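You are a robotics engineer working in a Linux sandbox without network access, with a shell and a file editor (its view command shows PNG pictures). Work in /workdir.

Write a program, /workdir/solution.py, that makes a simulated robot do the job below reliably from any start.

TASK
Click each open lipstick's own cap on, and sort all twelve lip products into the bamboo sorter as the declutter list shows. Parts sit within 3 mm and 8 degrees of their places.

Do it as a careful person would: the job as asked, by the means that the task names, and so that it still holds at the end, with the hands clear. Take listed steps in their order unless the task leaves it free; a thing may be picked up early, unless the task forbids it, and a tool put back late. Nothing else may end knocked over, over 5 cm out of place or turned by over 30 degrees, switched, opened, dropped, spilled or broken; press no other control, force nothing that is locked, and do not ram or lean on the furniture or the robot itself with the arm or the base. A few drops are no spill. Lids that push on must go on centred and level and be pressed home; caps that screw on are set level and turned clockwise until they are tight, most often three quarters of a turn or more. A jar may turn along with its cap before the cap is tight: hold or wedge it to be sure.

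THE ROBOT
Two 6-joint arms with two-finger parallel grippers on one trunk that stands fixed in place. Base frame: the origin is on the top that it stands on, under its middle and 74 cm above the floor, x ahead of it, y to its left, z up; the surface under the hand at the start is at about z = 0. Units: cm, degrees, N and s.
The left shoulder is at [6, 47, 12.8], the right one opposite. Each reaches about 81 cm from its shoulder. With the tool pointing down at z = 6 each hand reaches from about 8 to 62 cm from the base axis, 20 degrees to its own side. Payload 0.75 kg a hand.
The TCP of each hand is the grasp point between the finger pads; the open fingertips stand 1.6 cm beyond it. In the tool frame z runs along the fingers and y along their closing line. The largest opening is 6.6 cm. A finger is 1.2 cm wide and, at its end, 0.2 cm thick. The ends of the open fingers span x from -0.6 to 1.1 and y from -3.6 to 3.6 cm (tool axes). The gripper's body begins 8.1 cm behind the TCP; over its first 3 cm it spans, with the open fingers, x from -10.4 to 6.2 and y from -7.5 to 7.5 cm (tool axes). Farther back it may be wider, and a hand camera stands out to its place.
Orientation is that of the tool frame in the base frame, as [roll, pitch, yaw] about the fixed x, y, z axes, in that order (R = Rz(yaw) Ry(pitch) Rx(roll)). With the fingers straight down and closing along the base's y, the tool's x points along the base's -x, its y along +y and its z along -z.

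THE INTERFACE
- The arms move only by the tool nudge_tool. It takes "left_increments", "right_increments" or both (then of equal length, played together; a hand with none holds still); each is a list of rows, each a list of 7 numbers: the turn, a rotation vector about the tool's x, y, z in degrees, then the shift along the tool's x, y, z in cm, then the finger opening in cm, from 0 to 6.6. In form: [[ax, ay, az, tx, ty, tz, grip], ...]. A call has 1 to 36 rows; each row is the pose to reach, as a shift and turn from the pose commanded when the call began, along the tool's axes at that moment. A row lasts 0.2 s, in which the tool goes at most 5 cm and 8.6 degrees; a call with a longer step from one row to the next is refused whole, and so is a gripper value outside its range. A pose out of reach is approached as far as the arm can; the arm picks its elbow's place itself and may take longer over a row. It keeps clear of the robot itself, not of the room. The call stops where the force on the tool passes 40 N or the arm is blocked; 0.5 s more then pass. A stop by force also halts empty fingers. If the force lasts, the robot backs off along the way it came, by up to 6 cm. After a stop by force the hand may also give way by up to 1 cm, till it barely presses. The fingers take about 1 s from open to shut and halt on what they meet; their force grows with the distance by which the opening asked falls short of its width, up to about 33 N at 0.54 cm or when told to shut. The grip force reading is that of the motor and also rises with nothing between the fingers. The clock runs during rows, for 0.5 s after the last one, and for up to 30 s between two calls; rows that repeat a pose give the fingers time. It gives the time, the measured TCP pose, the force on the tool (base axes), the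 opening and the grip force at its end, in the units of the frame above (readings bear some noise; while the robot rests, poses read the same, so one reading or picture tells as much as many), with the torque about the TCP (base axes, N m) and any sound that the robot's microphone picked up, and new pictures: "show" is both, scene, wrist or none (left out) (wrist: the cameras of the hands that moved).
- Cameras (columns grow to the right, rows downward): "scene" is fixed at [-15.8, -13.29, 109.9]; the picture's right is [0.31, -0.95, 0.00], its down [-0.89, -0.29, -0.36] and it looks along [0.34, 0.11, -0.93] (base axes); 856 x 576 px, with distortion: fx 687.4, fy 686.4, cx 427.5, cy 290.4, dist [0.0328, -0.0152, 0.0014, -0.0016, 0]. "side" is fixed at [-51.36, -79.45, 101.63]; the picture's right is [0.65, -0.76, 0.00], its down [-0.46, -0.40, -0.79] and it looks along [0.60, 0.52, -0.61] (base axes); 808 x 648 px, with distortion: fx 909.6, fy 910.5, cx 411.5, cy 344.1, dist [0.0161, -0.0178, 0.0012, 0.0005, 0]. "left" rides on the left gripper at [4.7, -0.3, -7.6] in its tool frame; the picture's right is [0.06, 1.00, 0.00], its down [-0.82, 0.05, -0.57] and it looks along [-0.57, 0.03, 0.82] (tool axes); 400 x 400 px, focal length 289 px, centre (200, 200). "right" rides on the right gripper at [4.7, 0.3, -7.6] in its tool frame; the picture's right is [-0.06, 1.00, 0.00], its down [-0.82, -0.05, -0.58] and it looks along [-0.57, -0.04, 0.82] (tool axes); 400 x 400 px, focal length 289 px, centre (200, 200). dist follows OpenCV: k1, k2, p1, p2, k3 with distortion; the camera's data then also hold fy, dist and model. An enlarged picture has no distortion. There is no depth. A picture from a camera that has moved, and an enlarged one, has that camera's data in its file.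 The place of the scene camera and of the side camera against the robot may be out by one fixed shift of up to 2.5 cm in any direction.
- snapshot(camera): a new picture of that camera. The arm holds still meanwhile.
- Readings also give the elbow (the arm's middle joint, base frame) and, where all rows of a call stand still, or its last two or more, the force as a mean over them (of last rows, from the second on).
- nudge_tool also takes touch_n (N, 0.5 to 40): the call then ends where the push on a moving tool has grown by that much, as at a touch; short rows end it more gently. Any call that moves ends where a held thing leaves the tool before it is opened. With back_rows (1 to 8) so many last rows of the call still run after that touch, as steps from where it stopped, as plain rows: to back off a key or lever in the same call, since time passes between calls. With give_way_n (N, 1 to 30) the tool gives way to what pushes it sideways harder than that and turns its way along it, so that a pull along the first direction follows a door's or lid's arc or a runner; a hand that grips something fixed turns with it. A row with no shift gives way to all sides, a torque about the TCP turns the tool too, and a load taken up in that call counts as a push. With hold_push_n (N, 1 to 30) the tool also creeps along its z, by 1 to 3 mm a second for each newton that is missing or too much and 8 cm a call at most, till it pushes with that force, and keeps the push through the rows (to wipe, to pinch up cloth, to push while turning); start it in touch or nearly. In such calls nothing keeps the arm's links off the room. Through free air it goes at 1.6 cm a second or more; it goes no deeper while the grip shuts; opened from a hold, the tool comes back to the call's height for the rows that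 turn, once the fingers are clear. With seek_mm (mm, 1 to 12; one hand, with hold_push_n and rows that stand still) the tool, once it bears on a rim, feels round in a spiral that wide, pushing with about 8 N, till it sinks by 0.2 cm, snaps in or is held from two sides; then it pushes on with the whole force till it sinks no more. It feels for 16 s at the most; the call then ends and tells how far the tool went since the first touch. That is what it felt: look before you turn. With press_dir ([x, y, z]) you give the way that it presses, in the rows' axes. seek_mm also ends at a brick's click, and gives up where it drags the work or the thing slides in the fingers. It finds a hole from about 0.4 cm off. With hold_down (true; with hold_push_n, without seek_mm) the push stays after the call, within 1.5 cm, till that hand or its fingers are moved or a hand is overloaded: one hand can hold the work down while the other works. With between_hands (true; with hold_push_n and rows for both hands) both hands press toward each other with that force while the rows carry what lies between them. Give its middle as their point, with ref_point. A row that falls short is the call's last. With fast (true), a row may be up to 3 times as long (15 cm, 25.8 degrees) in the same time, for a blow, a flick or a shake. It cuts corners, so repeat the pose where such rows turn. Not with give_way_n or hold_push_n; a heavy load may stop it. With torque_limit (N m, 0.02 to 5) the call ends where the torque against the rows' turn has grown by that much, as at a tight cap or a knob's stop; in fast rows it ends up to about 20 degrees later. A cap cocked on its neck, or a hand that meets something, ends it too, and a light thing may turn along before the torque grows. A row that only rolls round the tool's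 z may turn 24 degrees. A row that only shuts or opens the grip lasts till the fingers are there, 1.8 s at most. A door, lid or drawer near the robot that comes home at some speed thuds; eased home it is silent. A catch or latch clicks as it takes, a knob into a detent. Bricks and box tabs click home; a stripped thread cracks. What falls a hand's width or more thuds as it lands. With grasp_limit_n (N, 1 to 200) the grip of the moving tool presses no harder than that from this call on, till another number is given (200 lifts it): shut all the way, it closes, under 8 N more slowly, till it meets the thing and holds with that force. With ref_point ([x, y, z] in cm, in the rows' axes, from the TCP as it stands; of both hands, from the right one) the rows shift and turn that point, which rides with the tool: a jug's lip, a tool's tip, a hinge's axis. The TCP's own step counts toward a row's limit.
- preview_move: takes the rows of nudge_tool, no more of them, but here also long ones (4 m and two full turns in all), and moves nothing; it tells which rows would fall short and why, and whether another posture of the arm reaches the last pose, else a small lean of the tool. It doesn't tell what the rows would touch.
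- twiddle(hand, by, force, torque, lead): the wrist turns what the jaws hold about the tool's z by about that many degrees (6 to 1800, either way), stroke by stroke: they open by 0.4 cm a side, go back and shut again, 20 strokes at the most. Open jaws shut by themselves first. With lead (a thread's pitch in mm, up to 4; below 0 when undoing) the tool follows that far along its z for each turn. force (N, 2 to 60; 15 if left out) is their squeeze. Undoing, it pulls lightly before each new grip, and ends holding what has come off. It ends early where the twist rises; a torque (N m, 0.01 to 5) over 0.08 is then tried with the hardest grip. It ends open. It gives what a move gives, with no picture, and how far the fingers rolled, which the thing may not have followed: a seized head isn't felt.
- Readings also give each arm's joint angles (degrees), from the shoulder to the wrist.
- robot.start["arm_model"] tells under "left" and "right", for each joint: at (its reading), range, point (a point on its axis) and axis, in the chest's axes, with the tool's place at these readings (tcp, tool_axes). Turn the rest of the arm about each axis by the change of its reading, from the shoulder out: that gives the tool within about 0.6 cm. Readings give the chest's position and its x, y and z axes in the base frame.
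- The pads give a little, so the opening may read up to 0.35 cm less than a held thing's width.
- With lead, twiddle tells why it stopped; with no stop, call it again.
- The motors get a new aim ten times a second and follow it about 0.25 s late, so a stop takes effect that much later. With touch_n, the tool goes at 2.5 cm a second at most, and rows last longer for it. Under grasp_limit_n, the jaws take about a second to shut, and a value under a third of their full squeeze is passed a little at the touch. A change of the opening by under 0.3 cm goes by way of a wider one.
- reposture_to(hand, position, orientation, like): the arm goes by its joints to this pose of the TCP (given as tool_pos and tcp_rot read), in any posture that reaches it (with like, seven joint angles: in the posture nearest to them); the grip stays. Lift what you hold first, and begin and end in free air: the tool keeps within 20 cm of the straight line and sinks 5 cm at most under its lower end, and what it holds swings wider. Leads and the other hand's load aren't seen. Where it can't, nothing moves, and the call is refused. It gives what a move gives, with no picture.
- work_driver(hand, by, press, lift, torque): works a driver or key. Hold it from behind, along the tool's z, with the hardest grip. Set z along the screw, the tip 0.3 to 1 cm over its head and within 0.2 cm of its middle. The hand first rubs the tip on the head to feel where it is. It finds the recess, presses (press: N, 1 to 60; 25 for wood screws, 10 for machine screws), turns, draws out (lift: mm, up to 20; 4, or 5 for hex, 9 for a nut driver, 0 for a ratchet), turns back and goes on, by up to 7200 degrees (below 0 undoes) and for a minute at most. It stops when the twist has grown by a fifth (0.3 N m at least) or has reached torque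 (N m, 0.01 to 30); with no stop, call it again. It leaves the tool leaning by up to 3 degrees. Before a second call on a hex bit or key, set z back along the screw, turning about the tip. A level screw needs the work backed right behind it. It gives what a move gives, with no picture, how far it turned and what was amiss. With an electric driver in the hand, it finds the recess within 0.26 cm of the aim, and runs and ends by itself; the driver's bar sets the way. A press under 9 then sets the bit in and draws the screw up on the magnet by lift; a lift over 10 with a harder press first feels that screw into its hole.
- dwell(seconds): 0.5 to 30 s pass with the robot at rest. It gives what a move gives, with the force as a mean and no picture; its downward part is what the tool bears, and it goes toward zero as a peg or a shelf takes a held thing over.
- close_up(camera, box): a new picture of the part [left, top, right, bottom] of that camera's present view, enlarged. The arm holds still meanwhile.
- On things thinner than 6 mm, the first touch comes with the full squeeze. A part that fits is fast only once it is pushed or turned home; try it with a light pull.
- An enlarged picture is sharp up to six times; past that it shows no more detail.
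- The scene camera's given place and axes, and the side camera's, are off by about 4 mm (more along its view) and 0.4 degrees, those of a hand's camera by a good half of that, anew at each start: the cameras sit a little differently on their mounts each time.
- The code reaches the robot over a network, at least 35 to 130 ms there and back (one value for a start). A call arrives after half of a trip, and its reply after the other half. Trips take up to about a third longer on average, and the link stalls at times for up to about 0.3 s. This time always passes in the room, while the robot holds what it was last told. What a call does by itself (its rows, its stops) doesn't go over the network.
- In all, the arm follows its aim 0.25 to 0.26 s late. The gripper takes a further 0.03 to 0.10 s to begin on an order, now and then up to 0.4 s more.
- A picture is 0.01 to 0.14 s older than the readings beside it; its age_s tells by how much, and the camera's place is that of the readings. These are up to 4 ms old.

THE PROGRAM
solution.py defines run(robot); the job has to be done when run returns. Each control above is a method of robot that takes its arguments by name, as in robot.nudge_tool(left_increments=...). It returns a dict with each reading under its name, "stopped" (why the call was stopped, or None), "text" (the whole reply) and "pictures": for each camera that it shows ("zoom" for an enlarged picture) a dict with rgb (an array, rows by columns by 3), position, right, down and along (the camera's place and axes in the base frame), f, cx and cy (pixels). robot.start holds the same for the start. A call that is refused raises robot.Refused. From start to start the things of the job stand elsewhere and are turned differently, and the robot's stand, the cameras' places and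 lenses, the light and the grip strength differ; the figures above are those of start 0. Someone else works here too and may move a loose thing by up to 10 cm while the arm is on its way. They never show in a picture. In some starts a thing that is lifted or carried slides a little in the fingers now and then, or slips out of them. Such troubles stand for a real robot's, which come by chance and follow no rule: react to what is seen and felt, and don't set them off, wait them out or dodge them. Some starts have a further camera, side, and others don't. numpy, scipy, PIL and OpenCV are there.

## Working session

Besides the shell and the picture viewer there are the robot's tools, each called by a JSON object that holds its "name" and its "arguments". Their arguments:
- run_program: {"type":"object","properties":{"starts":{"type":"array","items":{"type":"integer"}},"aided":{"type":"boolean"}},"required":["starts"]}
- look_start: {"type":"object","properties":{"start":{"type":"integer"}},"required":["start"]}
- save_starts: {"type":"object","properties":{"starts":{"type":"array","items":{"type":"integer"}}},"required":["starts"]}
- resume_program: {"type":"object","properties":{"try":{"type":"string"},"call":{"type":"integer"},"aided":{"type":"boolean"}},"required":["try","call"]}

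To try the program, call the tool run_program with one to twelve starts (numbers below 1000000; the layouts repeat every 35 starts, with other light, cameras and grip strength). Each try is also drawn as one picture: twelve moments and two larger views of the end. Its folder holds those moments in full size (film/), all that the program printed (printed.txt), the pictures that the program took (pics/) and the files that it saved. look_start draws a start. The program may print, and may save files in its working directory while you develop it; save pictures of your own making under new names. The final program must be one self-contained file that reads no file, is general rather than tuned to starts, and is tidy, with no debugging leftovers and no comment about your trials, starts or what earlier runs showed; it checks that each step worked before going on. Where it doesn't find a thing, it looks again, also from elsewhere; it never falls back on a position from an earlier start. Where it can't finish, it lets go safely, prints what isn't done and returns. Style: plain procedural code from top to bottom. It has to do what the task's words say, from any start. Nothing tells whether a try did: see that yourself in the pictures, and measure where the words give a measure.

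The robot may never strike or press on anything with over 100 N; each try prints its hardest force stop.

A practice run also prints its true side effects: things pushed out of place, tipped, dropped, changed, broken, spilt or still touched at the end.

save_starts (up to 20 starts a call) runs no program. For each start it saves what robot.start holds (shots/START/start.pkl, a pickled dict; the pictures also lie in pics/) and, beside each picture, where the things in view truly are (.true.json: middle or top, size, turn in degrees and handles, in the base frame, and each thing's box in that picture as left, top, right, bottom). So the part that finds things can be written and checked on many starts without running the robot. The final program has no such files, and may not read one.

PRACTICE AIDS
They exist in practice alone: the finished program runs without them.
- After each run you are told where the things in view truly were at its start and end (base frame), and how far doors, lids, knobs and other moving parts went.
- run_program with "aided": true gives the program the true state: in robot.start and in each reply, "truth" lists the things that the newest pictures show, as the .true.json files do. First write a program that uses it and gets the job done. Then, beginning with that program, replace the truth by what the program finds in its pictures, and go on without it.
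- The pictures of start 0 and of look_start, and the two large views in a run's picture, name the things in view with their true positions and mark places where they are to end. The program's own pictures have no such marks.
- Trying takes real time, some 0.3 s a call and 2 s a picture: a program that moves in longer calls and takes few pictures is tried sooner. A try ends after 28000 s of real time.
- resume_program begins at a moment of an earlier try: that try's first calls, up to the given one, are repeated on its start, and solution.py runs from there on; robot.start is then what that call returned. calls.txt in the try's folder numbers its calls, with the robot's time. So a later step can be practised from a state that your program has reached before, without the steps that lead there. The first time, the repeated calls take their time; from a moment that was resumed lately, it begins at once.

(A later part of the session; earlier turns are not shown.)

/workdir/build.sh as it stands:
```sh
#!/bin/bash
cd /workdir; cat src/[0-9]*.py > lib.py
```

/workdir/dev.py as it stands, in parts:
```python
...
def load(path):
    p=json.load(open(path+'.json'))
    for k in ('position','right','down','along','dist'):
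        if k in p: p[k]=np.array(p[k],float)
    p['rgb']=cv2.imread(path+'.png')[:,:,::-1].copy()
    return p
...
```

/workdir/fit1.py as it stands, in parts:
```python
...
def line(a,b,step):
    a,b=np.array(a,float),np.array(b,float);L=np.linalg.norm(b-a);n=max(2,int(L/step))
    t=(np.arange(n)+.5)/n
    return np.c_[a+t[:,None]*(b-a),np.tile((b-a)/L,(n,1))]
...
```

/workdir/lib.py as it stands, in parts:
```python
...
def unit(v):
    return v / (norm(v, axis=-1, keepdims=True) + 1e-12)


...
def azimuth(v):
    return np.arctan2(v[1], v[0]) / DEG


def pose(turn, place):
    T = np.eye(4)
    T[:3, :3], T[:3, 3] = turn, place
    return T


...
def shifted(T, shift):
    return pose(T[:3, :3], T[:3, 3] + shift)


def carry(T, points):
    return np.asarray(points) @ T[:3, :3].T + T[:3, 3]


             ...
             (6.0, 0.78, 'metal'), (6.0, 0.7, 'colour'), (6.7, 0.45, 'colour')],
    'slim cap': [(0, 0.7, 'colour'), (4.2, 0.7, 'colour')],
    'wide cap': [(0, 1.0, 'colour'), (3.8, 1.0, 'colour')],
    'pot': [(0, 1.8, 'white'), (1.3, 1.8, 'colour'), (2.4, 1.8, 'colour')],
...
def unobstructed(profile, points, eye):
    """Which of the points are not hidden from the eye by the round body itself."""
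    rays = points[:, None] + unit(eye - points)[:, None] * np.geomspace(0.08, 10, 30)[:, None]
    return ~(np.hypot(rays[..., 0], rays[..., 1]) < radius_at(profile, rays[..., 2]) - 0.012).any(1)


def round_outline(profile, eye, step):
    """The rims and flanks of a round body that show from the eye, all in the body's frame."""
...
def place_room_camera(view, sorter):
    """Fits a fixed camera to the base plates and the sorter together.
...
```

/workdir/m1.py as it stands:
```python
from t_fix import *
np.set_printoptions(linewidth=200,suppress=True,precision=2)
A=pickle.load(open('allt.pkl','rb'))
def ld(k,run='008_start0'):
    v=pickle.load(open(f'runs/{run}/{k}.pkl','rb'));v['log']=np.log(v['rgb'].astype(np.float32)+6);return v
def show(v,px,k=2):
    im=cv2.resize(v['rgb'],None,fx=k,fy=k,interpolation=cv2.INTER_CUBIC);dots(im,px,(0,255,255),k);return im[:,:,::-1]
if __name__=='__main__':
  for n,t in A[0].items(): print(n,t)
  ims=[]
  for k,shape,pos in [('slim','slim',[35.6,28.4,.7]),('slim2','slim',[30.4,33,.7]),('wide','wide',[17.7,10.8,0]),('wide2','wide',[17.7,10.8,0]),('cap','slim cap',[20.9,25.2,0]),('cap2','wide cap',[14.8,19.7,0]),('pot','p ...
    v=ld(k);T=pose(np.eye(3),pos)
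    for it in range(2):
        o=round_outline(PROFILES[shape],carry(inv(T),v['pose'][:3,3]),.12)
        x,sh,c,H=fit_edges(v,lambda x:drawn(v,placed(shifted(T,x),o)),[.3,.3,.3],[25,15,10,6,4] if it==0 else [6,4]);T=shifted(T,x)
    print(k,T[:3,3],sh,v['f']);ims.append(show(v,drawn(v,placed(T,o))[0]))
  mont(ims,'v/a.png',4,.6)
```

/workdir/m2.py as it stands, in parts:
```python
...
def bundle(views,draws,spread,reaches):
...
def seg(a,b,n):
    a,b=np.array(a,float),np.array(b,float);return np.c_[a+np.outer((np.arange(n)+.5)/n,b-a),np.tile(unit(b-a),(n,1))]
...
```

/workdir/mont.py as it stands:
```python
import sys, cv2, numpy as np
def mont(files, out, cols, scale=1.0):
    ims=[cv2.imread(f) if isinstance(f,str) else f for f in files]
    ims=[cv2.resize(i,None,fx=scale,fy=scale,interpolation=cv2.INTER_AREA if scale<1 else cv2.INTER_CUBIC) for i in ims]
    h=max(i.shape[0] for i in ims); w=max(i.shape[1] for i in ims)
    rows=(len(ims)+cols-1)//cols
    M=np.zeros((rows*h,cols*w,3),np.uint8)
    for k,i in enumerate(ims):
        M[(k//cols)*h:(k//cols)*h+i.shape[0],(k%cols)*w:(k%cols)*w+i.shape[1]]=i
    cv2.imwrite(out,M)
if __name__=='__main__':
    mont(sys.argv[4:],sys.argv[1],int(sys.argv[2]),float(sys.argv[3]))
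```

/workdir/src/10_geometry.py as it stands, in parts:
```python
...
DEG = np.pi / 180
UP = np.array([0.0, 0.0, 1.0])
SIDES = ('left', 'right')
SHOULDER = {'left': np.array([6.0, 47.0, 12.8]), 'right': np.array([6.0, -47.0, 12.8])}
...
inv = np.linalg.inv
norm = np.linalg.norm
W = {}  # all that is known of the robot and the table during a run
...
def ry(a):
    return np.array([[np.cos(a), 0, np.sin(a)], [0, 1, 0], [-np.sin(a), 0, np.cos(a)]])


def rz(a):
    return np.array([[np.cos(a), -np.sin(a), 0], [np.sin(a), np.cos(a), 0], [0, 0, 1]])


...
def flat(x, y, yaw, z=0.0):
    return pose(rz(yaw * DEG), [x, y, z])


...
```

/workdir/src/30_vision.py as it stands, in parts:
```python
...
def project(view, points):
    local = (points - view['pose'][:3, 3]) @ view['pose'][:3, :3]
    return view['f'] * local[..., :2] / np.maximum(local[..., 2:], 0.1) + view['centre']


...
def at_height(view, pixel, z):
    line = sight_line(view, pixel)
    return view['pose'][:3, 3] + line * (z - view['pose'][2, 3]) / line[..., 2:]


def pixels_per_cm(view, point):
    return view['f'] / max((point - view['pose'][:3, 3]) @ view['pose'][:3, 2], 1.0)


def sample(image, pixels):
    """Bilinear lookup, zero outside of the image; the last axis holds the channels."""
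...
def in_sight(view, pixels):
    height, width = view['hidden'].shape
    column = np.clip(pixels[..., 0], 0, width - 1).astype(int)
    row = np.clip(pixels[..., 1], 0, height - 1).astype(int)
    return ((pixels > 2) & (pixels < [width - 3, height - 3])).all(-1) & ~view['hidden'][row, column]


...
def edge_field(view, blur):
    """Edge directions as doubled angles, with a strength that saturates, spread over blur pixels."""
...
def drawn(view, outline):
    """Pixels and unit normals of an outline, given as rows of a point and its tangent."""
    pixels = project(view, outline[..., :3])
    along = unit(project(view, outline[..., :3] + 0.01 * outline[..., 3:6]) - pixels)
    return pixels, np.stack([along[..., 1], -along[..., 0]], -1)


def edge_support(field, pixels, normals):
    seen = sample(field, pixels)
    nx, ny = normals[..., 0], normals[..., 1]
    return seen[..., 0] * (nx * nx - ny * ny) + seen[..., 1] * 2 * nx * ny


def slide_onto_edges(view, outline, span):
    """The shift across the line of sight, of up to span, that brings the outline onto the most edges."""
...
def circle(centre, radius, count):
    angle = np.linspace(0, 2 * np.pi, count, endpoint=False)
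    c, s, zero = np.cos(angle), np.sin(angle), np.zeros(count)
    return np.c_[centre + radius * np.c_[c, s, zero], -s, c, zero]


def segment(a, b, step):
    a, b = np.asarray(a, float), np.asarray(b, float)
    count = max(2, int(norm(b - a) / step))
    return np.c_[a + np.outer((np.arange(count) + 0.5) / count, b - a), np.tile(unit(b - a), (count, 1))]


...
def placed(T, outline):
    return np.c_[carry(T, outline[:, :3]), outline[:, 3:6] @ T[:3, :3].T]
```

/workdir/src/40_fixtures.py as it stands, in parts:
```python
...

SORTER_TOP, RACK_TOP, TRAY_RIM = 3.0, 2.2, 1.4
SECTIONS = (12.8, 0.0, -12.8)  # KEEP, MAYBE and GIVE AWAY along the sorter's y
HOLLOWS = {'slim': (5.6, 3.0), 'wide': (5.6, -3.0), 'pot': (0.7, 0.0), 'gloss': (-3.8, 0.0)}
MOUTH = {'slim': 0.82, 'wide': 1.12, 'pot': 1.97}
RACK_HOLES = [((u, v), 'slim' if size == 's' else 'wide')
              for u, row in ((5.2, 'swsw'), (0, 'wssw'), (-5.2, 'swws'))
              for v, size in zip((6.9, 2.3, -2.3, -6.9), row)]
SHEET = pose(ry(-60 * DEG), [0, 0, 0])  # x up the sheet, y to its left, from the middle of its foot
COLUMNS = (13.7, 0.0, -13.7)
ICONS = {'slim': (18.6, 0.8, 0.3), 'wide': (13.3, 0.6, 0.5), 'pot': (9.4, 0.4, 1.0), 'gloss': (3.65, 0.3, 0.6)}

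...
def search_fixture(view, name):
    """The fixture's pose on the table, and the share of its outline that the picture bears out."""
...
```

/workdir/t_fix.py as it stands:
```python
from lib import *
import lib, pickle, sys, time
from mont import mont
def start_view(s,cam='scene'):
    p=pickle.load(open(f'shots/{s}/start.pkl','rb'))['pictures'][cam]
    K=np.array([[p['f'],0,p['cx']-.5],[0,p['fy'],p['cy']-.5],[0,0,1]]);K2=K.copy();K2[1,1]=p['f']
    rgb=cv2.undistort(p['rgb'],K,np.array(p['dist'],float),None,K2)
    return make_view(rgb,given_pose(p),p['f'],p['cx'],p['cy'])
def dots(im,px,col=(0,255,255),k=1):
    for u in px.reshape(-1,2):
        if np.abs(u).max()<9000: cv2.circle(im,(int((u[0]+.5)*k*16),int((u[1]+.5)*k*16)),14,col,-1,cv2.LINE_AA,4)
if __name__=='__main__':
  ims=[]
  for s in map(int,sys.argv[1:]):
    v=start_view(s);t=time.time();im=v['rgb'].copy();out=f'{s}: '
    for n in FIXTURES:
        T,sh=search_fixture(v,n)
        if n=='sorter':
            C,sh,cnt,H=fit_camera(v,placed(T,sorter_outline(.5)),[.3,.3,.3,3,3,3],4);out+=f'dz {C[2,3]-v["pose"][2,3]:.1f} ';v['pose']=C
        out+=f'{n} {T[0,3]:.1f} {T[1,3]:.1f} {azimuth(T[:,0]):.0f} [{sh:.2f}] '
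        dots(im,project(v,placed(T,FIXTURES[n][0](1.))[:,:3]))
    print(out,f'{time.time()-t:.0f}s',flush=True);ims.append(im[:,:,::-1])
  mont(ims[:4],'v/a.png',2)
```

```bash
cd /workdir && cat > m3.py <<'E'
from m2 import *
def series(k): 
    return [ld(f'{k}_{i}','009_start0') for i in range(4)] if not k.startswith('8') else [ld(k[1:])]
def outline_fixed(prof0,eye,step=.1):
    # returns function of profile -> outline with the visibility of prof0
    def build(profile):
        parts=[circle([0,0,z],r,int(6.3*r0/step)+4) for (z,r,_),(_,r0,_) in zip(profile,prof0)]
        for (z0,r0,_),(z1,r1,_),a,b in zip(profile,profile[1:],prof0,prof0[1:]):
            cs=lambda z0,r0,z1,r1:(r0+(r1-r0)/max(z1-z0,1e-6)*(eye[2]-z0))/np.hypot(*eye[:2])
            if b[0]-a[0]>.3 and abs(cs(a[0],a[1],b[0],b[1]))<.95:
                for sign in (1,-1):
                    out=rz(azimuth(eye)*DEG+sign*np.arccos(np.clip(cs(z0,r0,z1,r1),-1,1)))[:,0];parts.append(seg(r0*out+z0*UP,r1*out+z1*UP,int((b[0]-a[0])/step)))
        return np.vstack(parts)
    m=unobstructed(prof0,build(prof0)[:,:3],eye)
    return lambda p:build(p)[m]
def go(sets,prof,p0,sp,floor=0):
    p0=np.array(p0,float);V=[];Ts=[]
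    for i,(k,pos) in enumerate(sets):
        vs=series(k);T=pose(np.eye(3),pos);v=vs[-1]
        T=shifted(T,slide_onto_edges(v,placed(T,round_outline(prof(p0),carry(inv(T),v['pose'][:3,3]),.1)),.7));Ts.append(T);V+=[(i,v) for v in vs]
    n=len(p0)
    for it in range(3):
        ds=[]
        for i,v in V:
            f=outline_fixed(prof(p0),carry(inv(Ts[i]),v['pose'][:3,3]))
            def d(x,i=i,v=v,f=f,keep=f(prof(p0))[:,2]>=floor): return drawn(v,placed(shifted(Ts[i],x[n+3*i:n+3*i+3]),f(prof(p0+x[:n]))[keep]))
            ds.append(d)
        x,sh,sd,im=bundle([v for _,v in V],ds,list(sp)+[.3]*3*len(sets),[12,8,6,4,3] if it==0 else [5,4,3])
        p0=p0+x[:n];Ts=[shifted(T,x[n+3*i:n+3*i+3]) for i,T in enumerate(Ts)]
    print(np.round(p0,3).tolist(),sh,[T[:3,3] for T in Ts])
    return [im[:,400*k:400*k+400] for k in range(len(V))]
if __name__=='__main__':
  lip=lambda p:[(0,p[0],0),(p[1],p[0],0),(p[2],p[0],0),(p[2],p[3],0),(p[4],p[3],0),(p[4],p[5],0),(p[6],p[7],0)]
  ims=go([('slim',[35.5,28.4,.7]),('8slim',[35.5,28.4,.7]),('8slim2',[30.3,33,.7])],lip,[.7,3.9,4.1,.52,7.2,.46,8.,.25],[.05,.01,.2,.05,.3,.05,.3,.05],2)[2:]
  ims+=go([('wide',[17.5,10.7,0]),('wide2',[17.5,10.7,0]),('8wide2',[17.5,10.7,0])],lip,[1,3.2,3.4,.78,6,.7,6.55,.45],[.05,.2,.2,.05,.3,.05,.3,.05])[3:8:2]
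  cap=lambda p:[(0,p[0],0),(p[1],p[0],0)]
  ims+=go([('cap',[31.1,41.8,0]),('8cap',[20.7,25.2,0])],cap,[.7,4.2],[.05,.2])[3:]
  ims+=go([('8cap2',[14.6,19.7,0])],cap,[1,3.8],[.001,.2])
  ims+=go([('pot',[18.2,-27.7,0]),('8pot2',[18.2,-27.7,0])],lambda p:[(0,p[0],0),(p[1],p[0],0),(p[2],p[0],0)],[1.8,1.3,2.4],[.05,.2,.2])[3:]
  mont(ims,'v/a.png',4,1.2)
E
python3 m3.py
```

```text
[0.692, 3.904, 3.9, 0.516, 6.868, 0.465, 7.507, 0.267] 0.8351515151515152 [array([35.37, 28.48,  1.42]), array([35.38, 28.47,  1.38]), array([30.06, 33.13,  1.42])]
[0.953, 3.185, 3.348, 0.741, 5.86, 0.716, 6.454, 0.45] 0.6769436997319035 [array([17.42, 10.78,  0.66]), array([17.49, 10.97,  0.2 ]), array([17.52, 11.15,  0.41])]
[0.726, 4.254] 0.8128950695322377 [array([31.13, 41.9 , -0.77]), array([20.79, 25.03, -0.68])]
[1.0, 3.772] 0.9252873563218391 [array([14.59, 19.57, -0.36])]
[1.773, 1.154, 2.195] 0.64209726443769 [array([ 18.04, -27.8 ,  -0.  ]), array([ 18.1 , -28.06,  -0.23])]
```

View /workdir/v/a.png

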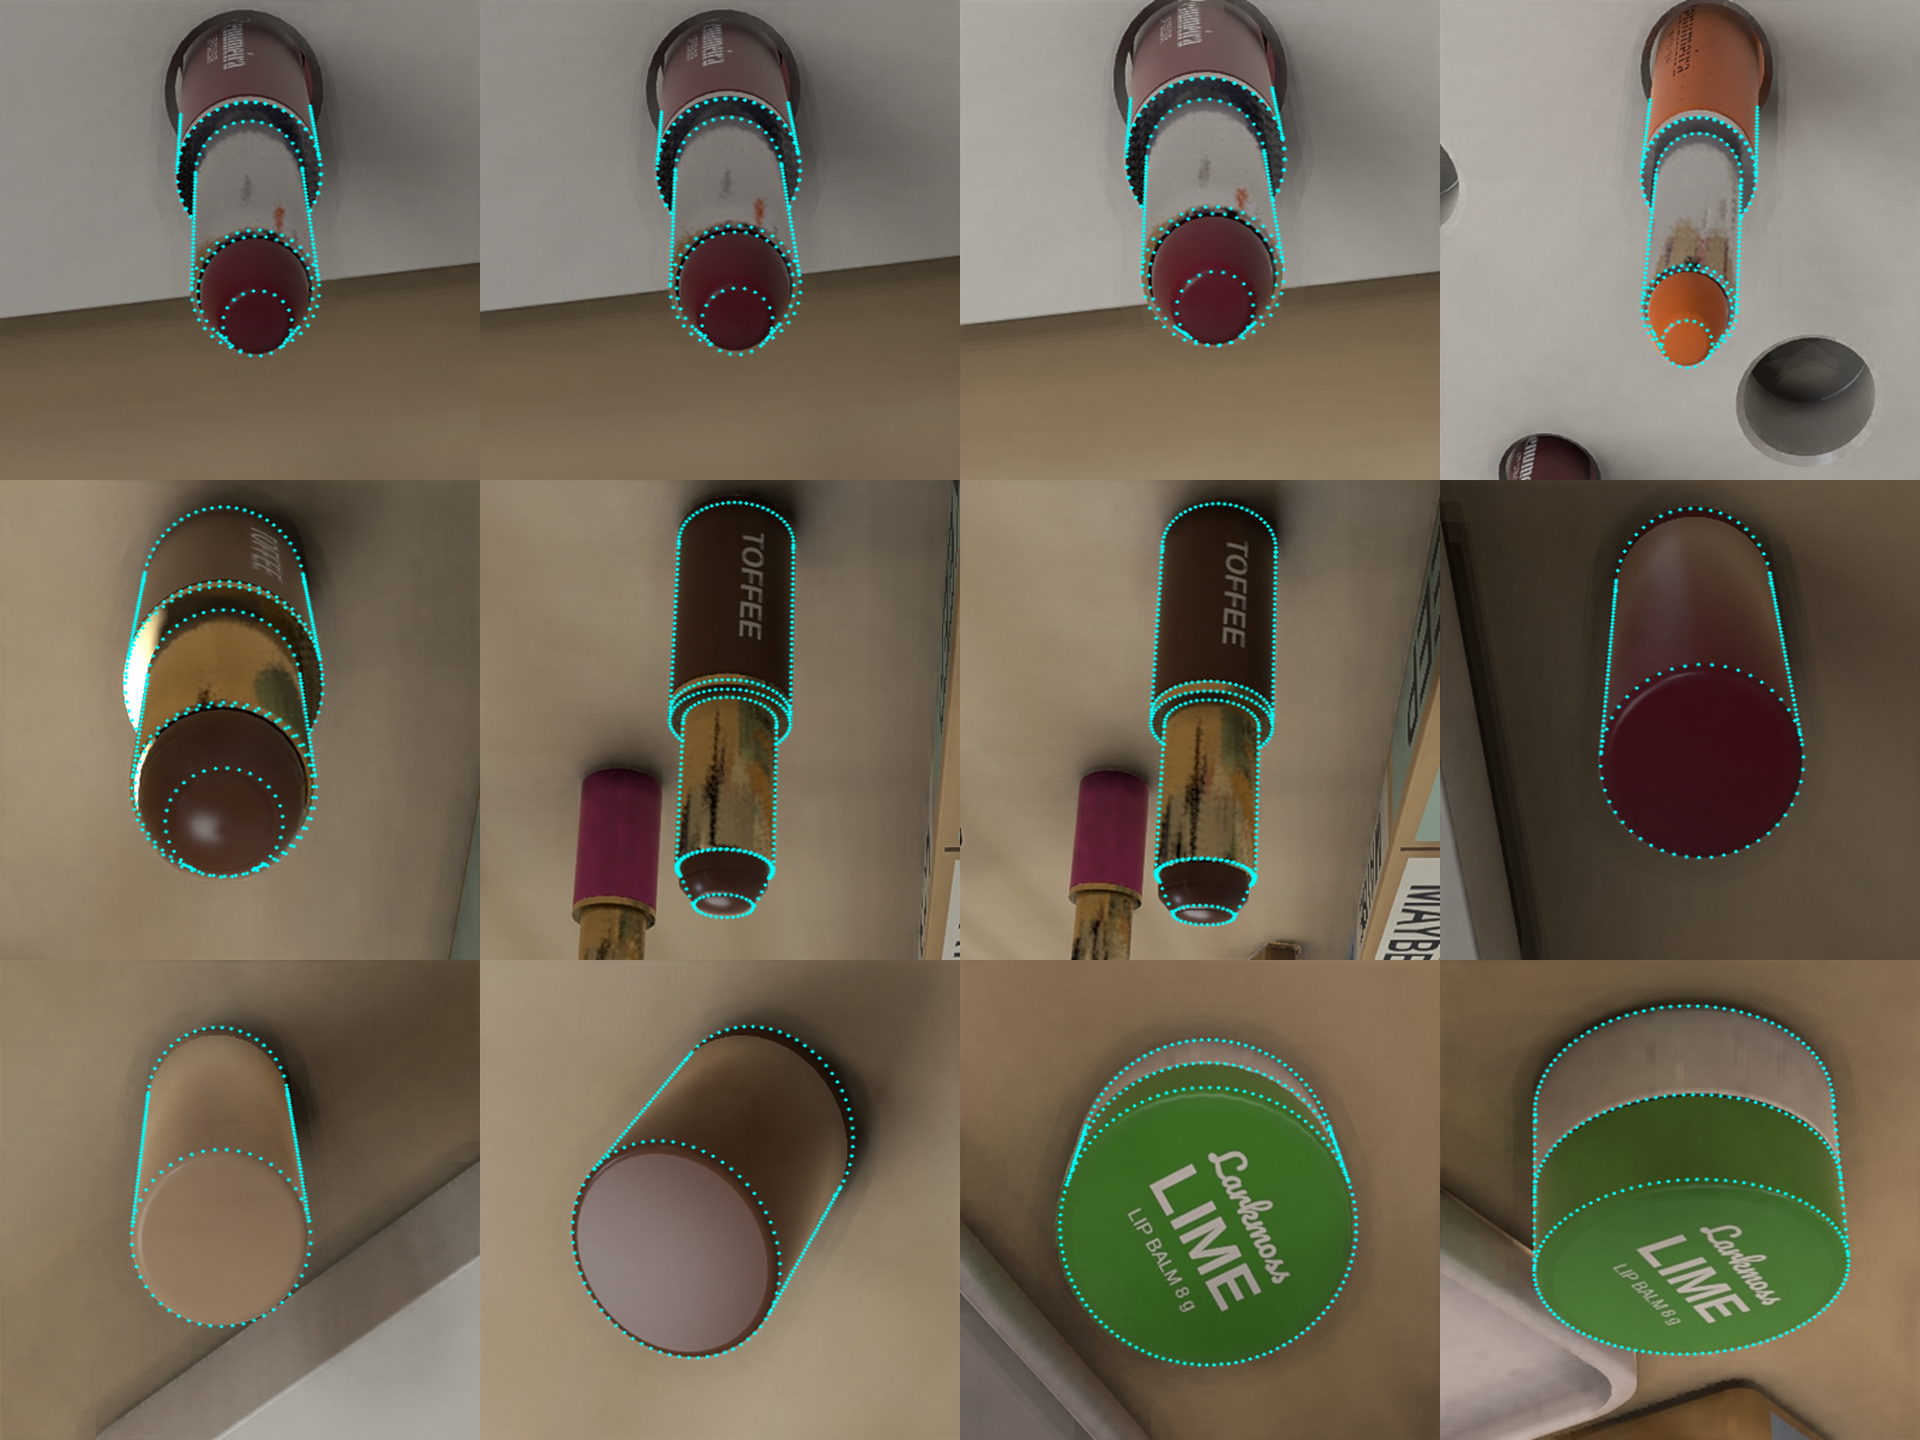

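```bash
cd /workdir && cat > m4.py <<'E'
from m3 import *
import m3
old=m3.series
m3.series=lambda k:[ld(k,'009_start0')] if '_' in k else old(k)
def S(k,pos): return [(f'{k}_{i}',pos) for i in range(4)]
lip=lambda p:[(0,p[0],0),(p[1],p[0],0),(p[2],p[0],0),(p[2],p[3],0),(p[4],p[3],0),(p[4],p[5],0),(p[6],p[7],0)]
ims=go(S('slim',[35.5,28.4,.7])+[('8slim',[35.5,28.4,.7]),('8slim2',[30.3,33,.7])],lip,[.7,4.2,4.4,.52,7.4,.46,8.1,.27],[.0001,.2,.001,.05,.3,.05,.3,.05],2)[3:]
ims+=go(S('wide',[17.5,10.7,0])+S('wide2',[17.5,10.7,0]),lip,[1,3.3,3.5,.78,6.1,.7,6.7,.45],[.0001,.2,.2,.05,.3,.05,.3,.05])[3:8:2]
cap=lambda p:[(0,p[0],0),(p[1],p[0],0)]
ims+=go(S('cap',[31.1,41.8,0])+[('8cap',[20.7,25.2,0])],cap,[.7,4.2],[.0001,.2])[3:]
ims+=go(S('pot',[18.2,-27.7,0])+[('8pot2',[18.2,-27.7,0])],lambda p:[(0,p[0],0),(p[1],p[0],0),(p[2],p[0],0)],[1.8,1.2,2.3],[.0001,.2,.2])[3:]
Wk=pickle.load(open('runs/008_start0/W.pkl','rb'))
for k,c,r in (('hole',[5.6,15.8,3],.78),('whole',[5.6,9.8,3],1.08)):
  v=ld(k+'_3','009_start0');C=carry(Wk['sorter'],c);C=C+slide_onto_edges(v,circle(C,r+.05,60),.6);C=at_height(v,project(v,C),3)
  s=150;a=np.arange(-1.33,1.33,1/s)*r/.9;e=unit((v['pose'][:3,3]-C)*[1,1,0]);P=C+a[None,:,None]*np.cross(UP,e)+a[:,None,None]*e
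  im=sample((255*(v['rgb']/255.)**.6).astype(np.uint8),project(v,P)).copy()
  for u in np.arange(-1.5,1.6,.1): cv2.line(im,(int(200+u*s*.9/r),195),(int(200+u*s*.9/r),205+10*(round(u*10)%5==0)),(255,0,0))
  ims.append(im[:400,:400,::-1])
mont(ims,'v/a.png',4,1.2)
E
python3 m4.py
```

```text
[0.7, 4.228, 4.4, 0.522, 7.394, 0.472, 8.037, 0.273] 0.8570563294972744 [array([35.49, 28.47,  0.65]), array([35.44, 28.47,  0.71]), array([35.43, 28.47,  0.75]), array([35.41, 28.47,  0.76]), array([35.42, 28.47,  0.72]), array([30.14, 33.1 ,  0.74])]
[1.0, 3.214, 3.392, 0.777, 6.072, 0.755, 6.622, 0.451] 0.8002953119232189 [array([17.48, 10.53, -0.26]), array([17.44, 10.55, -0.17]), array([17.42, 10.56, -0.05]), array([17.43, 10.56,  0.01]), array([17.39, 10.44, -0.31]), array([17.43, 10.48, -0.23]), array([17.44, 10.51, -0.13]), array([17.44, 10.53, -0.11])]
[0.7, 4.107] 0.9328165374677002 [array([30.94, 41.93, -0.27]), array([30.95, 41.91, -0.22]), array([30.96, 41.89, -0.17]), array([30.95, 41.91, -0.19]), array([20.67, 25.12, -0.1 ])]
[1.8, 1.159, 2.159] 0.9261492087415222 [array([ 17.98, -27.7 ,  -0.2 ]), array([ 18.03, -27.74,  -0.15]), array([ 18.08, -27.76,  -0.1 ]), array([ 18.11, -27.77,  -0.07]), array([ 18.14, -28.  ,  -0.26])]
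```

View /workdir/v/a.png

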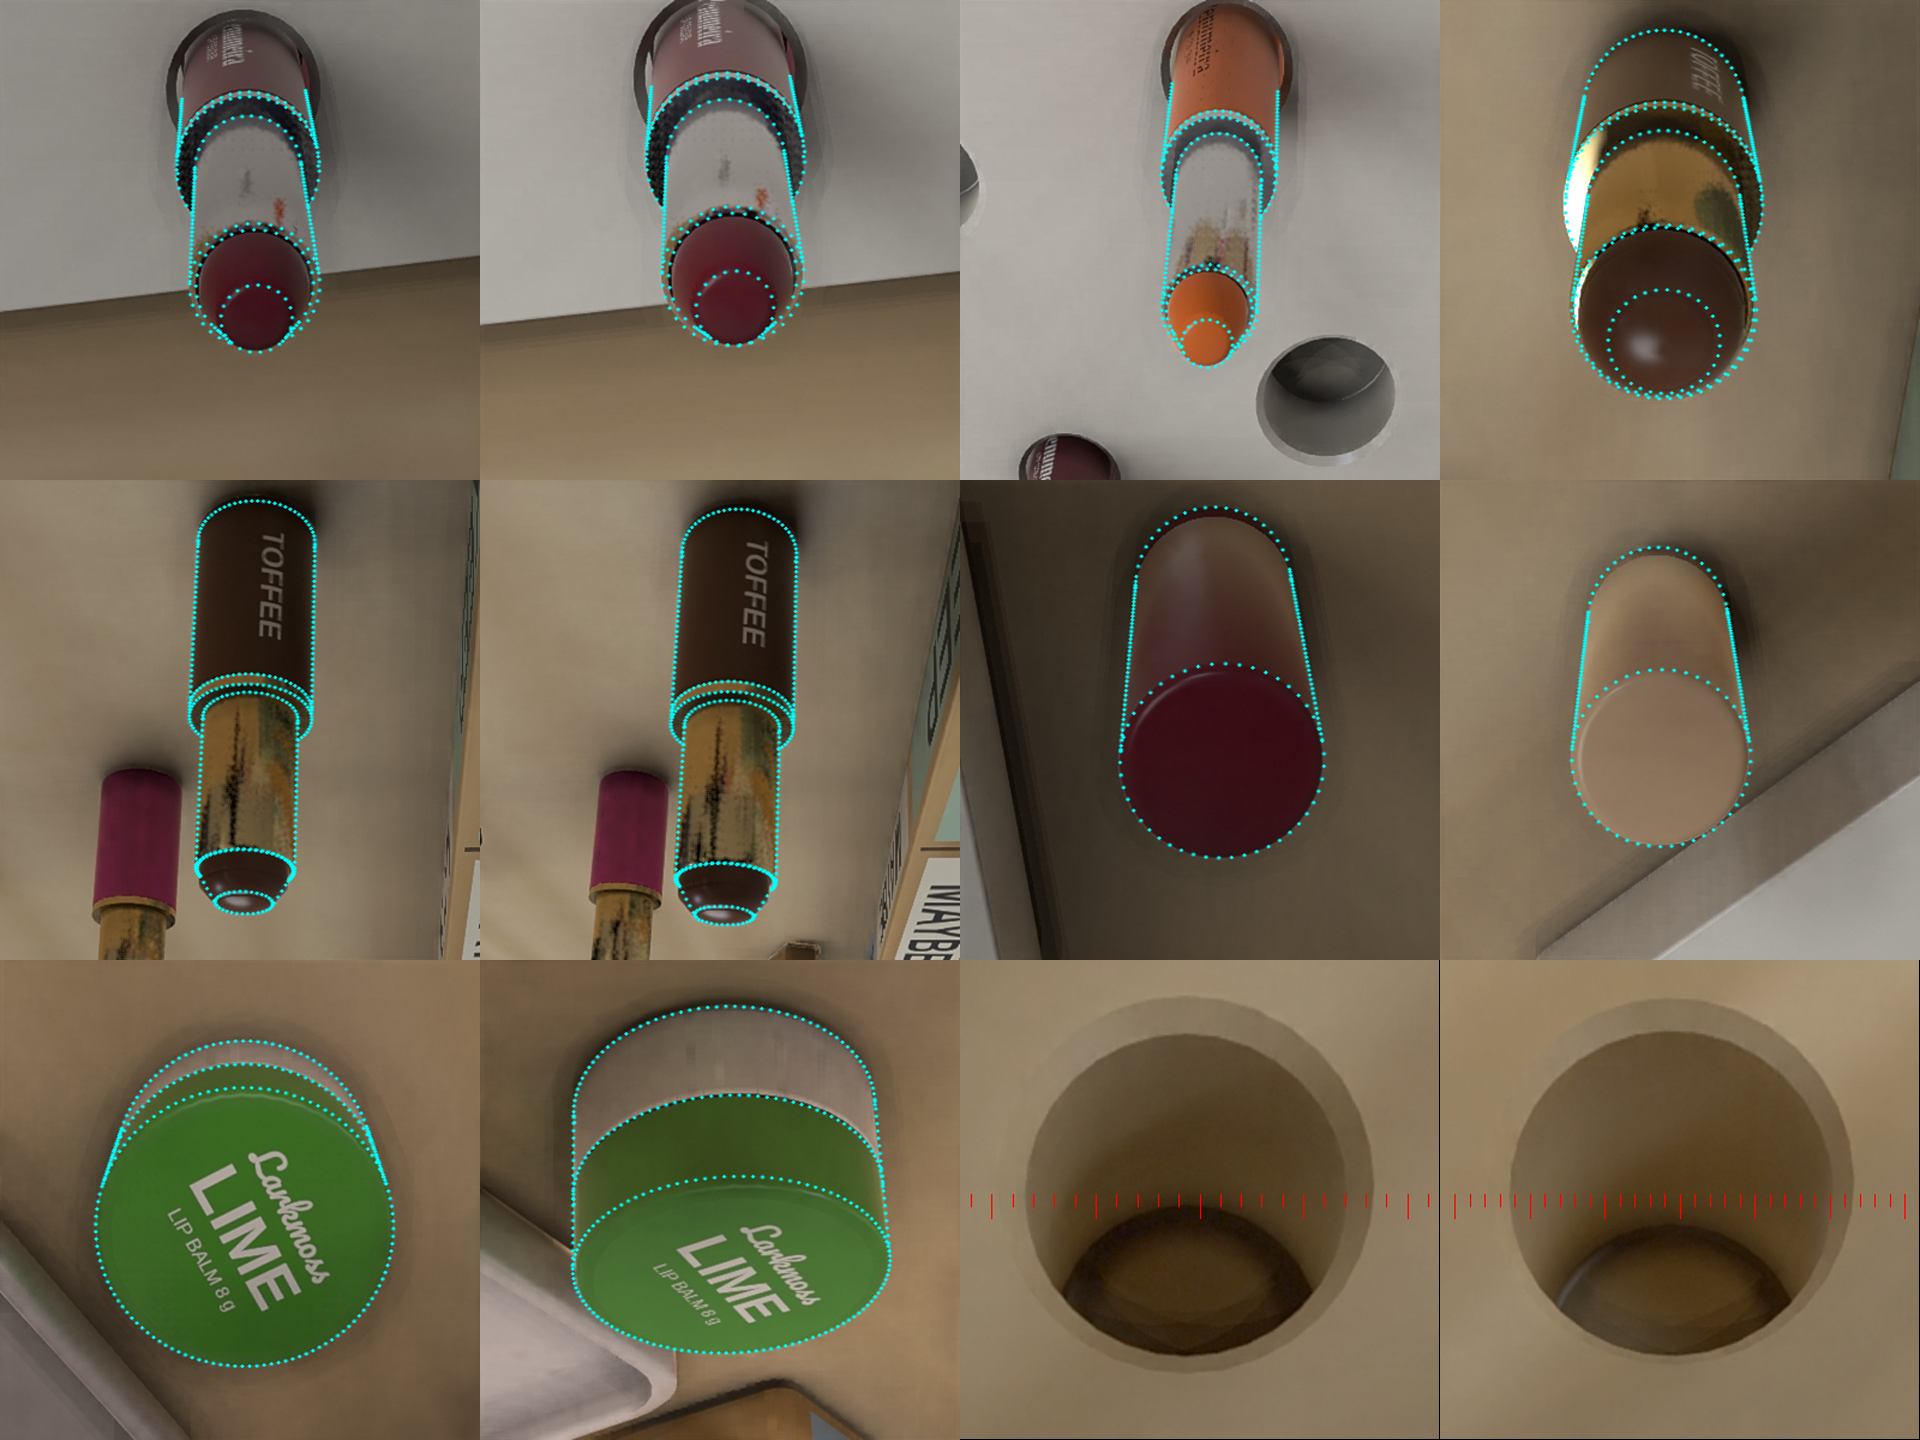

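```bash
cd /workdir
cat > src/45_shapes.py <<'E'


# ---------------------------------------------------------------------------
# The shapes of the things
# ---------------------------------------------------------------------------

# Round things from the foot up: height, radius, and whether the stretch above has the thing's colour.
PROFILES = {
    'open slim': [(0, 0.695, 1), (4.22, 0.695, 0), (4.4, 0.695, 0), (4.4, 0.52, 0),
                  (7.38, 0.52, 0), (7.38, 0.47, 1), (8.03, 0.27, 1)],
    'open wide': [(0, 0.985, 1), (3.17, 0.985, 0), (3.35, 0.985, 0), (3.35, 0.765, 0),
                  (6.0, 0.765, 0), (6.0, 0.72, 1), (6.55, 0.45, 1)],
    'slim cap': [(0, 0.695, 1), (4.1, 0.695, 1)],
    'wide cap': [(0, 0.99, 1), (3.72, 0.99, 1)],
    'slim': [(0, 0.695, 1), (4.22, 0.695, 0), (4.4, 0.695, 1), (8.5, 0.695, 1)],
    'wide': [(0, 0.985, 1), (3.17, 0.985, 0), (3.35, 0.99, 1), (7.07, 0.99, 1)],
    'pot': [(0, 1.785, 0), (1.15, 1.785, 1), (2.15, 1.785, 1)],
}
GLOSS = np.array([4.6, 0.85, 0.85])  # half of its size; it lies along x
HEIGHT = {'open slim': 8.3, 'open wide': 6.8, 'slim cap': 4.2, 'wide cap': 3.8,
          'slim': 8.6, 'wide': 7.15, 'pot': 2.4, 'gloss': 1.7}


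def radius(shape):
    return GLOSS[1] if shape == 'gloss' else PROFILES[shape][0][1]


def middle(shape, T):
    return carry(T, UP * HEIGHT[shape] / 2)


def bounds(shape, T, margin=0.0):
    """The corners of a box round the thing."""
    half = np.array([GLOSS[0] if shape == 'gloss' else radius(shape), radius(shape), HEIGHT[shape] / 2])
    return carry(T, CORNERS * (half + margin) + UP * half[2])


def overshoot(excess):
    """The signed distance from a box or cylinder, given how far a point exceeds each of its limits."""
    return norm(np.maximum(excess, 0), axis=-1) + np.minimum(excess.max(-1), 0)


def distance(shape, points):
    """From points in the thing's frame to its surface; below zero inside."""
    if shape == 'gloss':
        return overshoot(np.abs(points - UP * GLOSS[2]) - GLOSS)
    heights, radii, _ = zip(*PROFILES[shape])
    z, half = points[..., 2], heights[-1] / 2
    return overshoot(np.stack([norm(points[..., :2], axis=-1) - np.interp(z, heights, radii), abs(z - half) - half], -1))


def round_edges(profile, eye, step):
    parts = [circle([0, 0, z], r, int(6.3 * r / step) + 4) for z, r, _ in profile]
    for (z0, r0, _), (z1, r1, _) in zip(profile, profile[1:]):
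        cosine = (r0 + (r1 - r0) / max(z1 - z0, 1e-6) * (eye[2] - z0)) / norm(eye[:2])
        if z1 - z0 > 0.3 and abs(cosine) < 0.98:
            for sign in (1, -1):
                out = rz(azimuth(eye) * DEG + sign * np.arccos(cosine))[:, 0]
                parts.append(segment(r0 * out + z0 * UP, r1 * out + z1 * UP, step))
    return np.vstack(parts)


def box_edges(half, step):
    corners = CORNERS * half + UP * half[2]
    return np.vstack([segment(a, b, step) for a, b in itertools.combinations(corners, 2) if (a != b).sum() == 1])


def outline_of(shape, T, eye, step):
    """The edges of a thing at T that the eye sees, less those that are sunk in a hollow."""
    local_eye = carry(inv(T), eye)
    edges = box_edges(GLOSS, 2 * step) if shape == 'gloss' else round_edges(PROFILES[shape], local_eye, step)
    rays = edges[:, None, :3] + unit(local_eye - edges[:, None, :3]) * np.geomspace(0.08, 10, 24)[:, None]
    edges = placed(T, edges[distance(shape, rays).min(1) > -0.012])
    return edges[edges[:, 2] > ground(T[:3, 3]) - 0.3] if sunk(T) else edges


def patches_of(shape, T, eye):
    """Points that the eye should see in the thing's colour, and points on or round it that it should not."""
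    centre, local_eye = UP * HEIGHT[shape] / 2, carry(inv(T), eye)
    size = norm(bounds(shape, np.eye(4))[0] - centre) + 0.6
    across = np.linalg.svd((centre - local_eye)[None])[2][1:]
    steps = np.arange(-size, size, 0.33)
    plane = centre + np.stack(np.meshgrid(steps, steps), -1).reshape(-1, 2) @ across
    rays = plane[:, None] + unit(plane - local_eye)[:, None] * np.arange(-size, size, 0.2)[:, None]
    gaps = distance(shape, rays)
    least, each = gaps.min(1), np.arange(len(rays))
    points = rays[each, np.where(least < 0, (gaps < 0).argmax(1), gaps.argmin(1))]
    profile = PROFILES.get(shape, [(0, 0, 1)])
    stretch = np.maximum(np.searchsorted([ring[0] for ring in profile], points[:, 2]) - 1, 0)
    coloured = np.array([ring[2] for ring in profile], bool)[stretch]
    points = carry(T, points)
    shown = points[:, 2] > (ground(T[:3, 3]) if sunk(T) else -9)
    inside = shown & (least < -0.1)
    return points[inside & coloured], points[inside & ~coloured | shown & (least > 0.15) & (least < 0.5)]


def ground(points):
    """The height of the table, or of the fixture that stands there."""
    height = np.zeros(np.shape(points)[:-1])
    for name, top in (('tray', TRAY_FLOOR), ('rack', RACK_TOP), ('sorter', SORTER_TOP)):
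        over = (np.abs(carry(inv(W[name]), points)[..., :2]) < FOOTPRINT[name]).all(-1)
        height = np.where(over, top, height)
    return height


def sunk(T):
    return T[2, 3] < ground(T[:3, 3]) - 0.45


def upright(T):
    return T[2, 2] > 0.8
E
cat > src/55_finding.py <<'E'


# ---------------------------------------------------------------------------
# Finding the things
# ---------------------------------------------------------------------------

def read_list(view):
    """Makes the things from the list: each entry's icon gives the colour, its column the section."""
    spread = np.stack(np.meshgrid(*[np.linspace(-1, 1, 5)] * 2, 0), -1).reshape(-1, 3)
    for (section, column), (kind, (up, left, half)) in itertools.product(enumerate(COLUMNS), ICONS.items()):
        points = carry(W['list'] @ SHEET, spread * [*half, 0] + [up, column + left, 0])
        colour = np.median(sample(view['rgb'], project(view, points)), 0)
        name = f'the {SECTION_NAMES[section]} {PRODUCT_NAMES[kind]}'
        thing = {'name': name, 'shape': kind, 'kind': kind, 'section': section, 'colour': colour, 'pose': None}
        W['things'].append(thing)
        if kind in ('slim', 'wide'):
            cap = dict(thing, name=name + "'s cap", shape=kind + ' cap')
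            thing.update(shape='open ' + kind, cap=cap)
            W['things'].append(cap)


def table_colour(view):
    points = np.stack(np.meshgrid(np.arange(8, 60, 1.0), np.arange(-50, 50, 1.0), 0), -1).reshape(-1, 3)
    pixels = project(view, points[(ground(points) == 0) & ~behind_list(view['pose'][:3, 3], points)])
    colours = sample(view['rgb'], pixels[in_sight(view, pixels)])
    colours = colours[colours.max(1) > 70]
    return np.median(colours, 0) if len(colours) > 30 else W['table_colour']


def hue(rgb):
    """Colour without brightness."""
    rgb = np.asarray(rgb, np.float32) + 12
    return rgb / rgb.sum(-1, keepdims=True)


def colour_match(view, colour):
    """From 0 to 1 for each pixel: how well this colour explains it, against the other things and the table."""
    if 'hues' not in view:
        smooth = cv2.GaussianBlur(view['rgb'], (0, 0), 1.0) * (W['table_colour'] / table_colour(view)).astype(np.float32)
        view['hues'], view['light'] = hue(smooth), np.log(smooth.sum(2) + 20)
        palette = [thing['colour'] for thing in W['things'] if 'cap' not in thing['shape']]
        view['nearest'] = np.min([colour_gap(view, other) for other in palette + [W['table_colour']]], 0)
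    gap = colour_gap(view, colour)
    return np.exp(-(gap / 0.11) ** 2 - np.maximum(gap - view['nearest'], 0) / 0.012)


def colour_gap(view, colour):
    lighter = view['light'] - np.float32(np.log(np.sum(colour) + 20))
    shade = np.maximum(np.abs(lighter + 0.15) - 0.4, 0)
    return np.sqrt(((view['hues'] - hue(colour)) ** 2).sum(2) + (0.15 * shade) ** 2)


def behind_list(eye, points):
    sheet = inv(W['list'] @ SHEET)
    eye, points = carry(sheet, eye), carry(sheet, points)
    crossing = eye + (points - eye) * eye[2] / (eye[2] - points[..., 2:] + 1e-9)
    return (points[..., 2] * eye[2] < 0) & (np.abs(crossing[..., :2] - [14.85, 0]) < [15.5, 21.2]).all(-1)


def likeness(view, match, shape, T, shifts):
    """How much the picture looks like the thing, by colour and by edges, for each shift of its pose."""
    eye, scale = view['pose'][:3, 3], pixels_per_cm(view, T[:3, 3])
    blur = max(1, round(0.1 * scale))
    if ('field', blur) not in view:
        view['field', blur] = edge_field(view, blur)
    edges = outline_of(shape, T, eye, 0.3)
    coloured, other = (sample(match, project(view, points + shifts[:, None])).mean((1, 2))
                       for points in patches_of(shape, T, eye))
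    support = edge_support(view['field', blur], project(view, edges[:, :3] + shifts[:, None]), drawn(view, edges)[1])
    return 0.5 * (coloured - other) + 0.5 * np.minimum(support, 0.8).mean(1)


def stances(shape, lying):
    """The ways in which a thing can rest on the origin, with its coloured part over it."""
    if shape == 'gloss':
        return [] if lying else [flat(0, 0, yaw) for yaw in range(0, 180, 6)]
    if not lying:
        return [np.eye(4)]
    level = pose(ry(90 * DEG), [-1.8 if 'open' in shape else -HEIGHT[shape] / 2, 0, radius(shape)])
    return [flat(0, 0, yaw) @ level for yaw in range(0, 360 if 'open' in shape else 180, 9)]


def seats(shape):
    """The poses in which a thing can sit in the sorter's or the rack's hollows."""
    kind = shape.replace('open ', '').replace(' cap', '')
    return ([hollow(kind, section) for section in range(3)]
            + [W['rack'] @ flat(u, v, 0, RACK_FLOOR) for (u, v), size in RACK_HOLES if size == kind])


def hollow(kind, section):
    u, v = HOLLOWS[kind]
    return W['sorter'] @ flat(u, v + SECTIONS[section], 90, HOLLOW_FLOOR[kind])


def sightings_of(view, thing, lying):
    """The likeliest poses of a thing in the picture, as (likeness, pose), the best first."""
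    shape, eye, match = thing['shape'], view['pose'][:3, 3], colour_match(view, thing['colour'])
    spots = np.stack(np.meshgrid(np.arange(-8, 76, 0.3), np.arange(-66, 66, 0.3), 0), -1).reshape(-1, 3)
    spots[:, 2] = ground(spots)
    probes = spots + UP * (2 * radius(shape) if lying else min(1.9, HEIGHT[shape]))
    wide = cv2.GaussianBlur(match, (0, 0), 0.3 * pixels_per_cm(view, at_height(view, np.array(match.shape[::-1]) / 2, 0)))
    strength = sample(wide, project(view, probes))[:, 0] * ~behind_list(eye, probes)
    spots = spots[np.argsort(-strength)[:min(1500, (strength > 0.25).sum())]]
    found = [] if lying else [(likeness(view, match, shape, T, np.zeros((1, 3)))[0], T) for T in seats(shape)]
    cells = np.c_[spots[:, :2] // (0.12 * eye[2]), spots[:, 2]]
    for cell in np.unique(cells, axis=0):
        near = spots[(cells == cell).all(1)]
        for stance in stances(shape, lying):
            scores = likeness(view, match, shape, shifted(stance, near[0]), near - near[0])
            found.append((scores.max(), shifted(stance, near[scores.argmax()])))
    distinct = []
    for score, T in sorted(found, key=lambda item: -item[0]):
        if len(distinct) < 4 and all(norm(T[:3, 3] - other[:3, 3]) > 1.5 for _, other in distinct):
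            distinct.append((score, T))
    return distinct
E
python3 - <<'E'
p='/workdir/src/40_fixtures.py';s=open(p).read()
s=s.replace('''SORTER_TOP, RACK_TOP, TRAY_RIM = 3.0, 2.2, 1.4
SECTIONS = (12.8, 0.0, -12.8)  # KEEP, MAYBE and GIVE AWAY along the sorter's y
''','''SORTER_TOP, RACK_TOP, RACK_FLOOR, TRAY_RIM, TRAY_FLOOR = 3.0, 2.2, 0.7, 1.4, 0.4
FOOTPRINT = {'sorter': (8.2, 19.5), 'rack': (7.5, 9.0), 'tray': (8.9, 9.9)}  # half sizes
SECTION_NAMES = ('KEEP', 'MAYBE', 'GIVE AWAY')
PRODUCT_NAMES = {'slim': 'slim lipstick', 'wide': 'wide lipstick', 'pot': 'balm pot', 'gloss': 'gloss'}
SECTIONS = (12.8, 0.0, -12.8)  # along the sorter's y
HOLLOW_FLOOR = {'slim': 1.0, 'wide': 1.0, 'pot': 2.1, 'gloss': 2.2}
''').replace('''ICONS = {'slim': (18.6, 0.8, 0.3), 'wide': (13.3, 0.6, 0.5), 'pot': (9.4, 0.4, 1.0), 'gloss': (3.65, 0.3, 0.6)}''',
'''ICONS = {'slim': (20.8, 4.05, (0.7, 0.25)), 'wide': (15.3, 4.05, (0.6, 0.5)),  # a coloured patch: up, left, half size
         'pot': (9.45, 4.05, (0.3, 1.0)), 'gloss': (3.65, 4.9, (0.25, 0.7))}''')
open(p,'w').write(s)
p='/workdir/src/10_geometry.py';s=open(p).read()
s=s.replace("SIDES = (","CORNERS = np.array(list(itertools.product((-1, 1), repeat=3)))\nSIDES = (")
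open(p,'w').write(s)
E
./build.sh; cat > prep.py <<'E'
from t_fix import *
out={}
for s in range(35):
    v=start_view(s);so=search_fixture(v,'sorter')[0]
    v['pose'],so,sd=place_room_camera(v,so)
    d={'pose':v['pose'],'sorter':so}
    for n in ('rack','tray','list'): d[n],d[n+'_sh']=search_fixture(v,n)
    out[s]=d;print(s,np.round([so[0,3],so[1,3],d['rack_sh'],d['tray_sh'],d['list_sh']],2),flush=True)
pickle.dump(out,open('fix.pkl','wb'))
E
time python3 prep.py | paste - - -
```

```text
0 [29.3  -1.91  0.98  0.83  0.85]	1 [34.26  3.06  0.99  0.44  0.8 ]	2 [34.35  3.09  0.98  0.98  0.85]
3 [34.35  3.14  0.98  0.84  0.83]	4 [34.3   3.09  0.99  0.99  0.8 ]	5 [34.34  3.12  0.98  0.78  0.81]
6 [34.26 -1.82  0.96  0.81  0.8 ]	7 [34.37 -2.01  0.98  0.95  0.81]	8 [34.32  3.13  0.98  0.61  0.74]
9 [34.33  3.17  0.92  0.81  0.9 ]	10 [29.31 -1.9   0.99  0.72  0.79]	11 [34.31  3.07  0.97  0.99  0.81]
12 [29.3  -1.86  0.96  0.64  0.79]	13 [29.33 -1.87  0.94  0.73  0.76]	14 [34.33  3.13  0.98  0.97  0.83]
15 [29.34 -1.86  0.67  0.99  0.82]	16 [34.31  3.12  0.98  0.58  0.83]	17 [34.35  3.14  0.98  0.81  0.82]
18 [34.31  3.08  0.92  0.99  0.87]	19 [34.35  3.16  0.79  0.57  0.87]	20 [29.33 -1.94  0.98  0.69  0.72]
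21 [29.33  3.07  0.91  0.82  0.83]	22 [34.31  3.08  0.98  0.96  0.85]	23 [34.34 -1.83  0.96  0.66  0.83]
24 [34.37 -1.79  0.99  0.66  0.77]	25 [34.28  3.21  0.99  0.99  0.78]	26 [29.32  8.13  0.96  0.98  0.88]
27 [24.33  3.15  0.99  0.85  0.88]	28 [34.33  3.14  0.94  0.7   0.78]	29 [34.37  3.2   0.98  0.53  0.73]
30 [34.29 -1.88  0.8   0.93  0.83]	31 [34.37 -1.84  0.96  0.71  0.76]	32 [34.36  3.12  0.95  0.96  0.84]
33 [34.29 -1.89  0.95  0.96  0.79]	34 [34.26 -1.49  0.79  0.62  0.81]	
real	6m54.255s
user	6m36.510s
sys	0m27.922s
```

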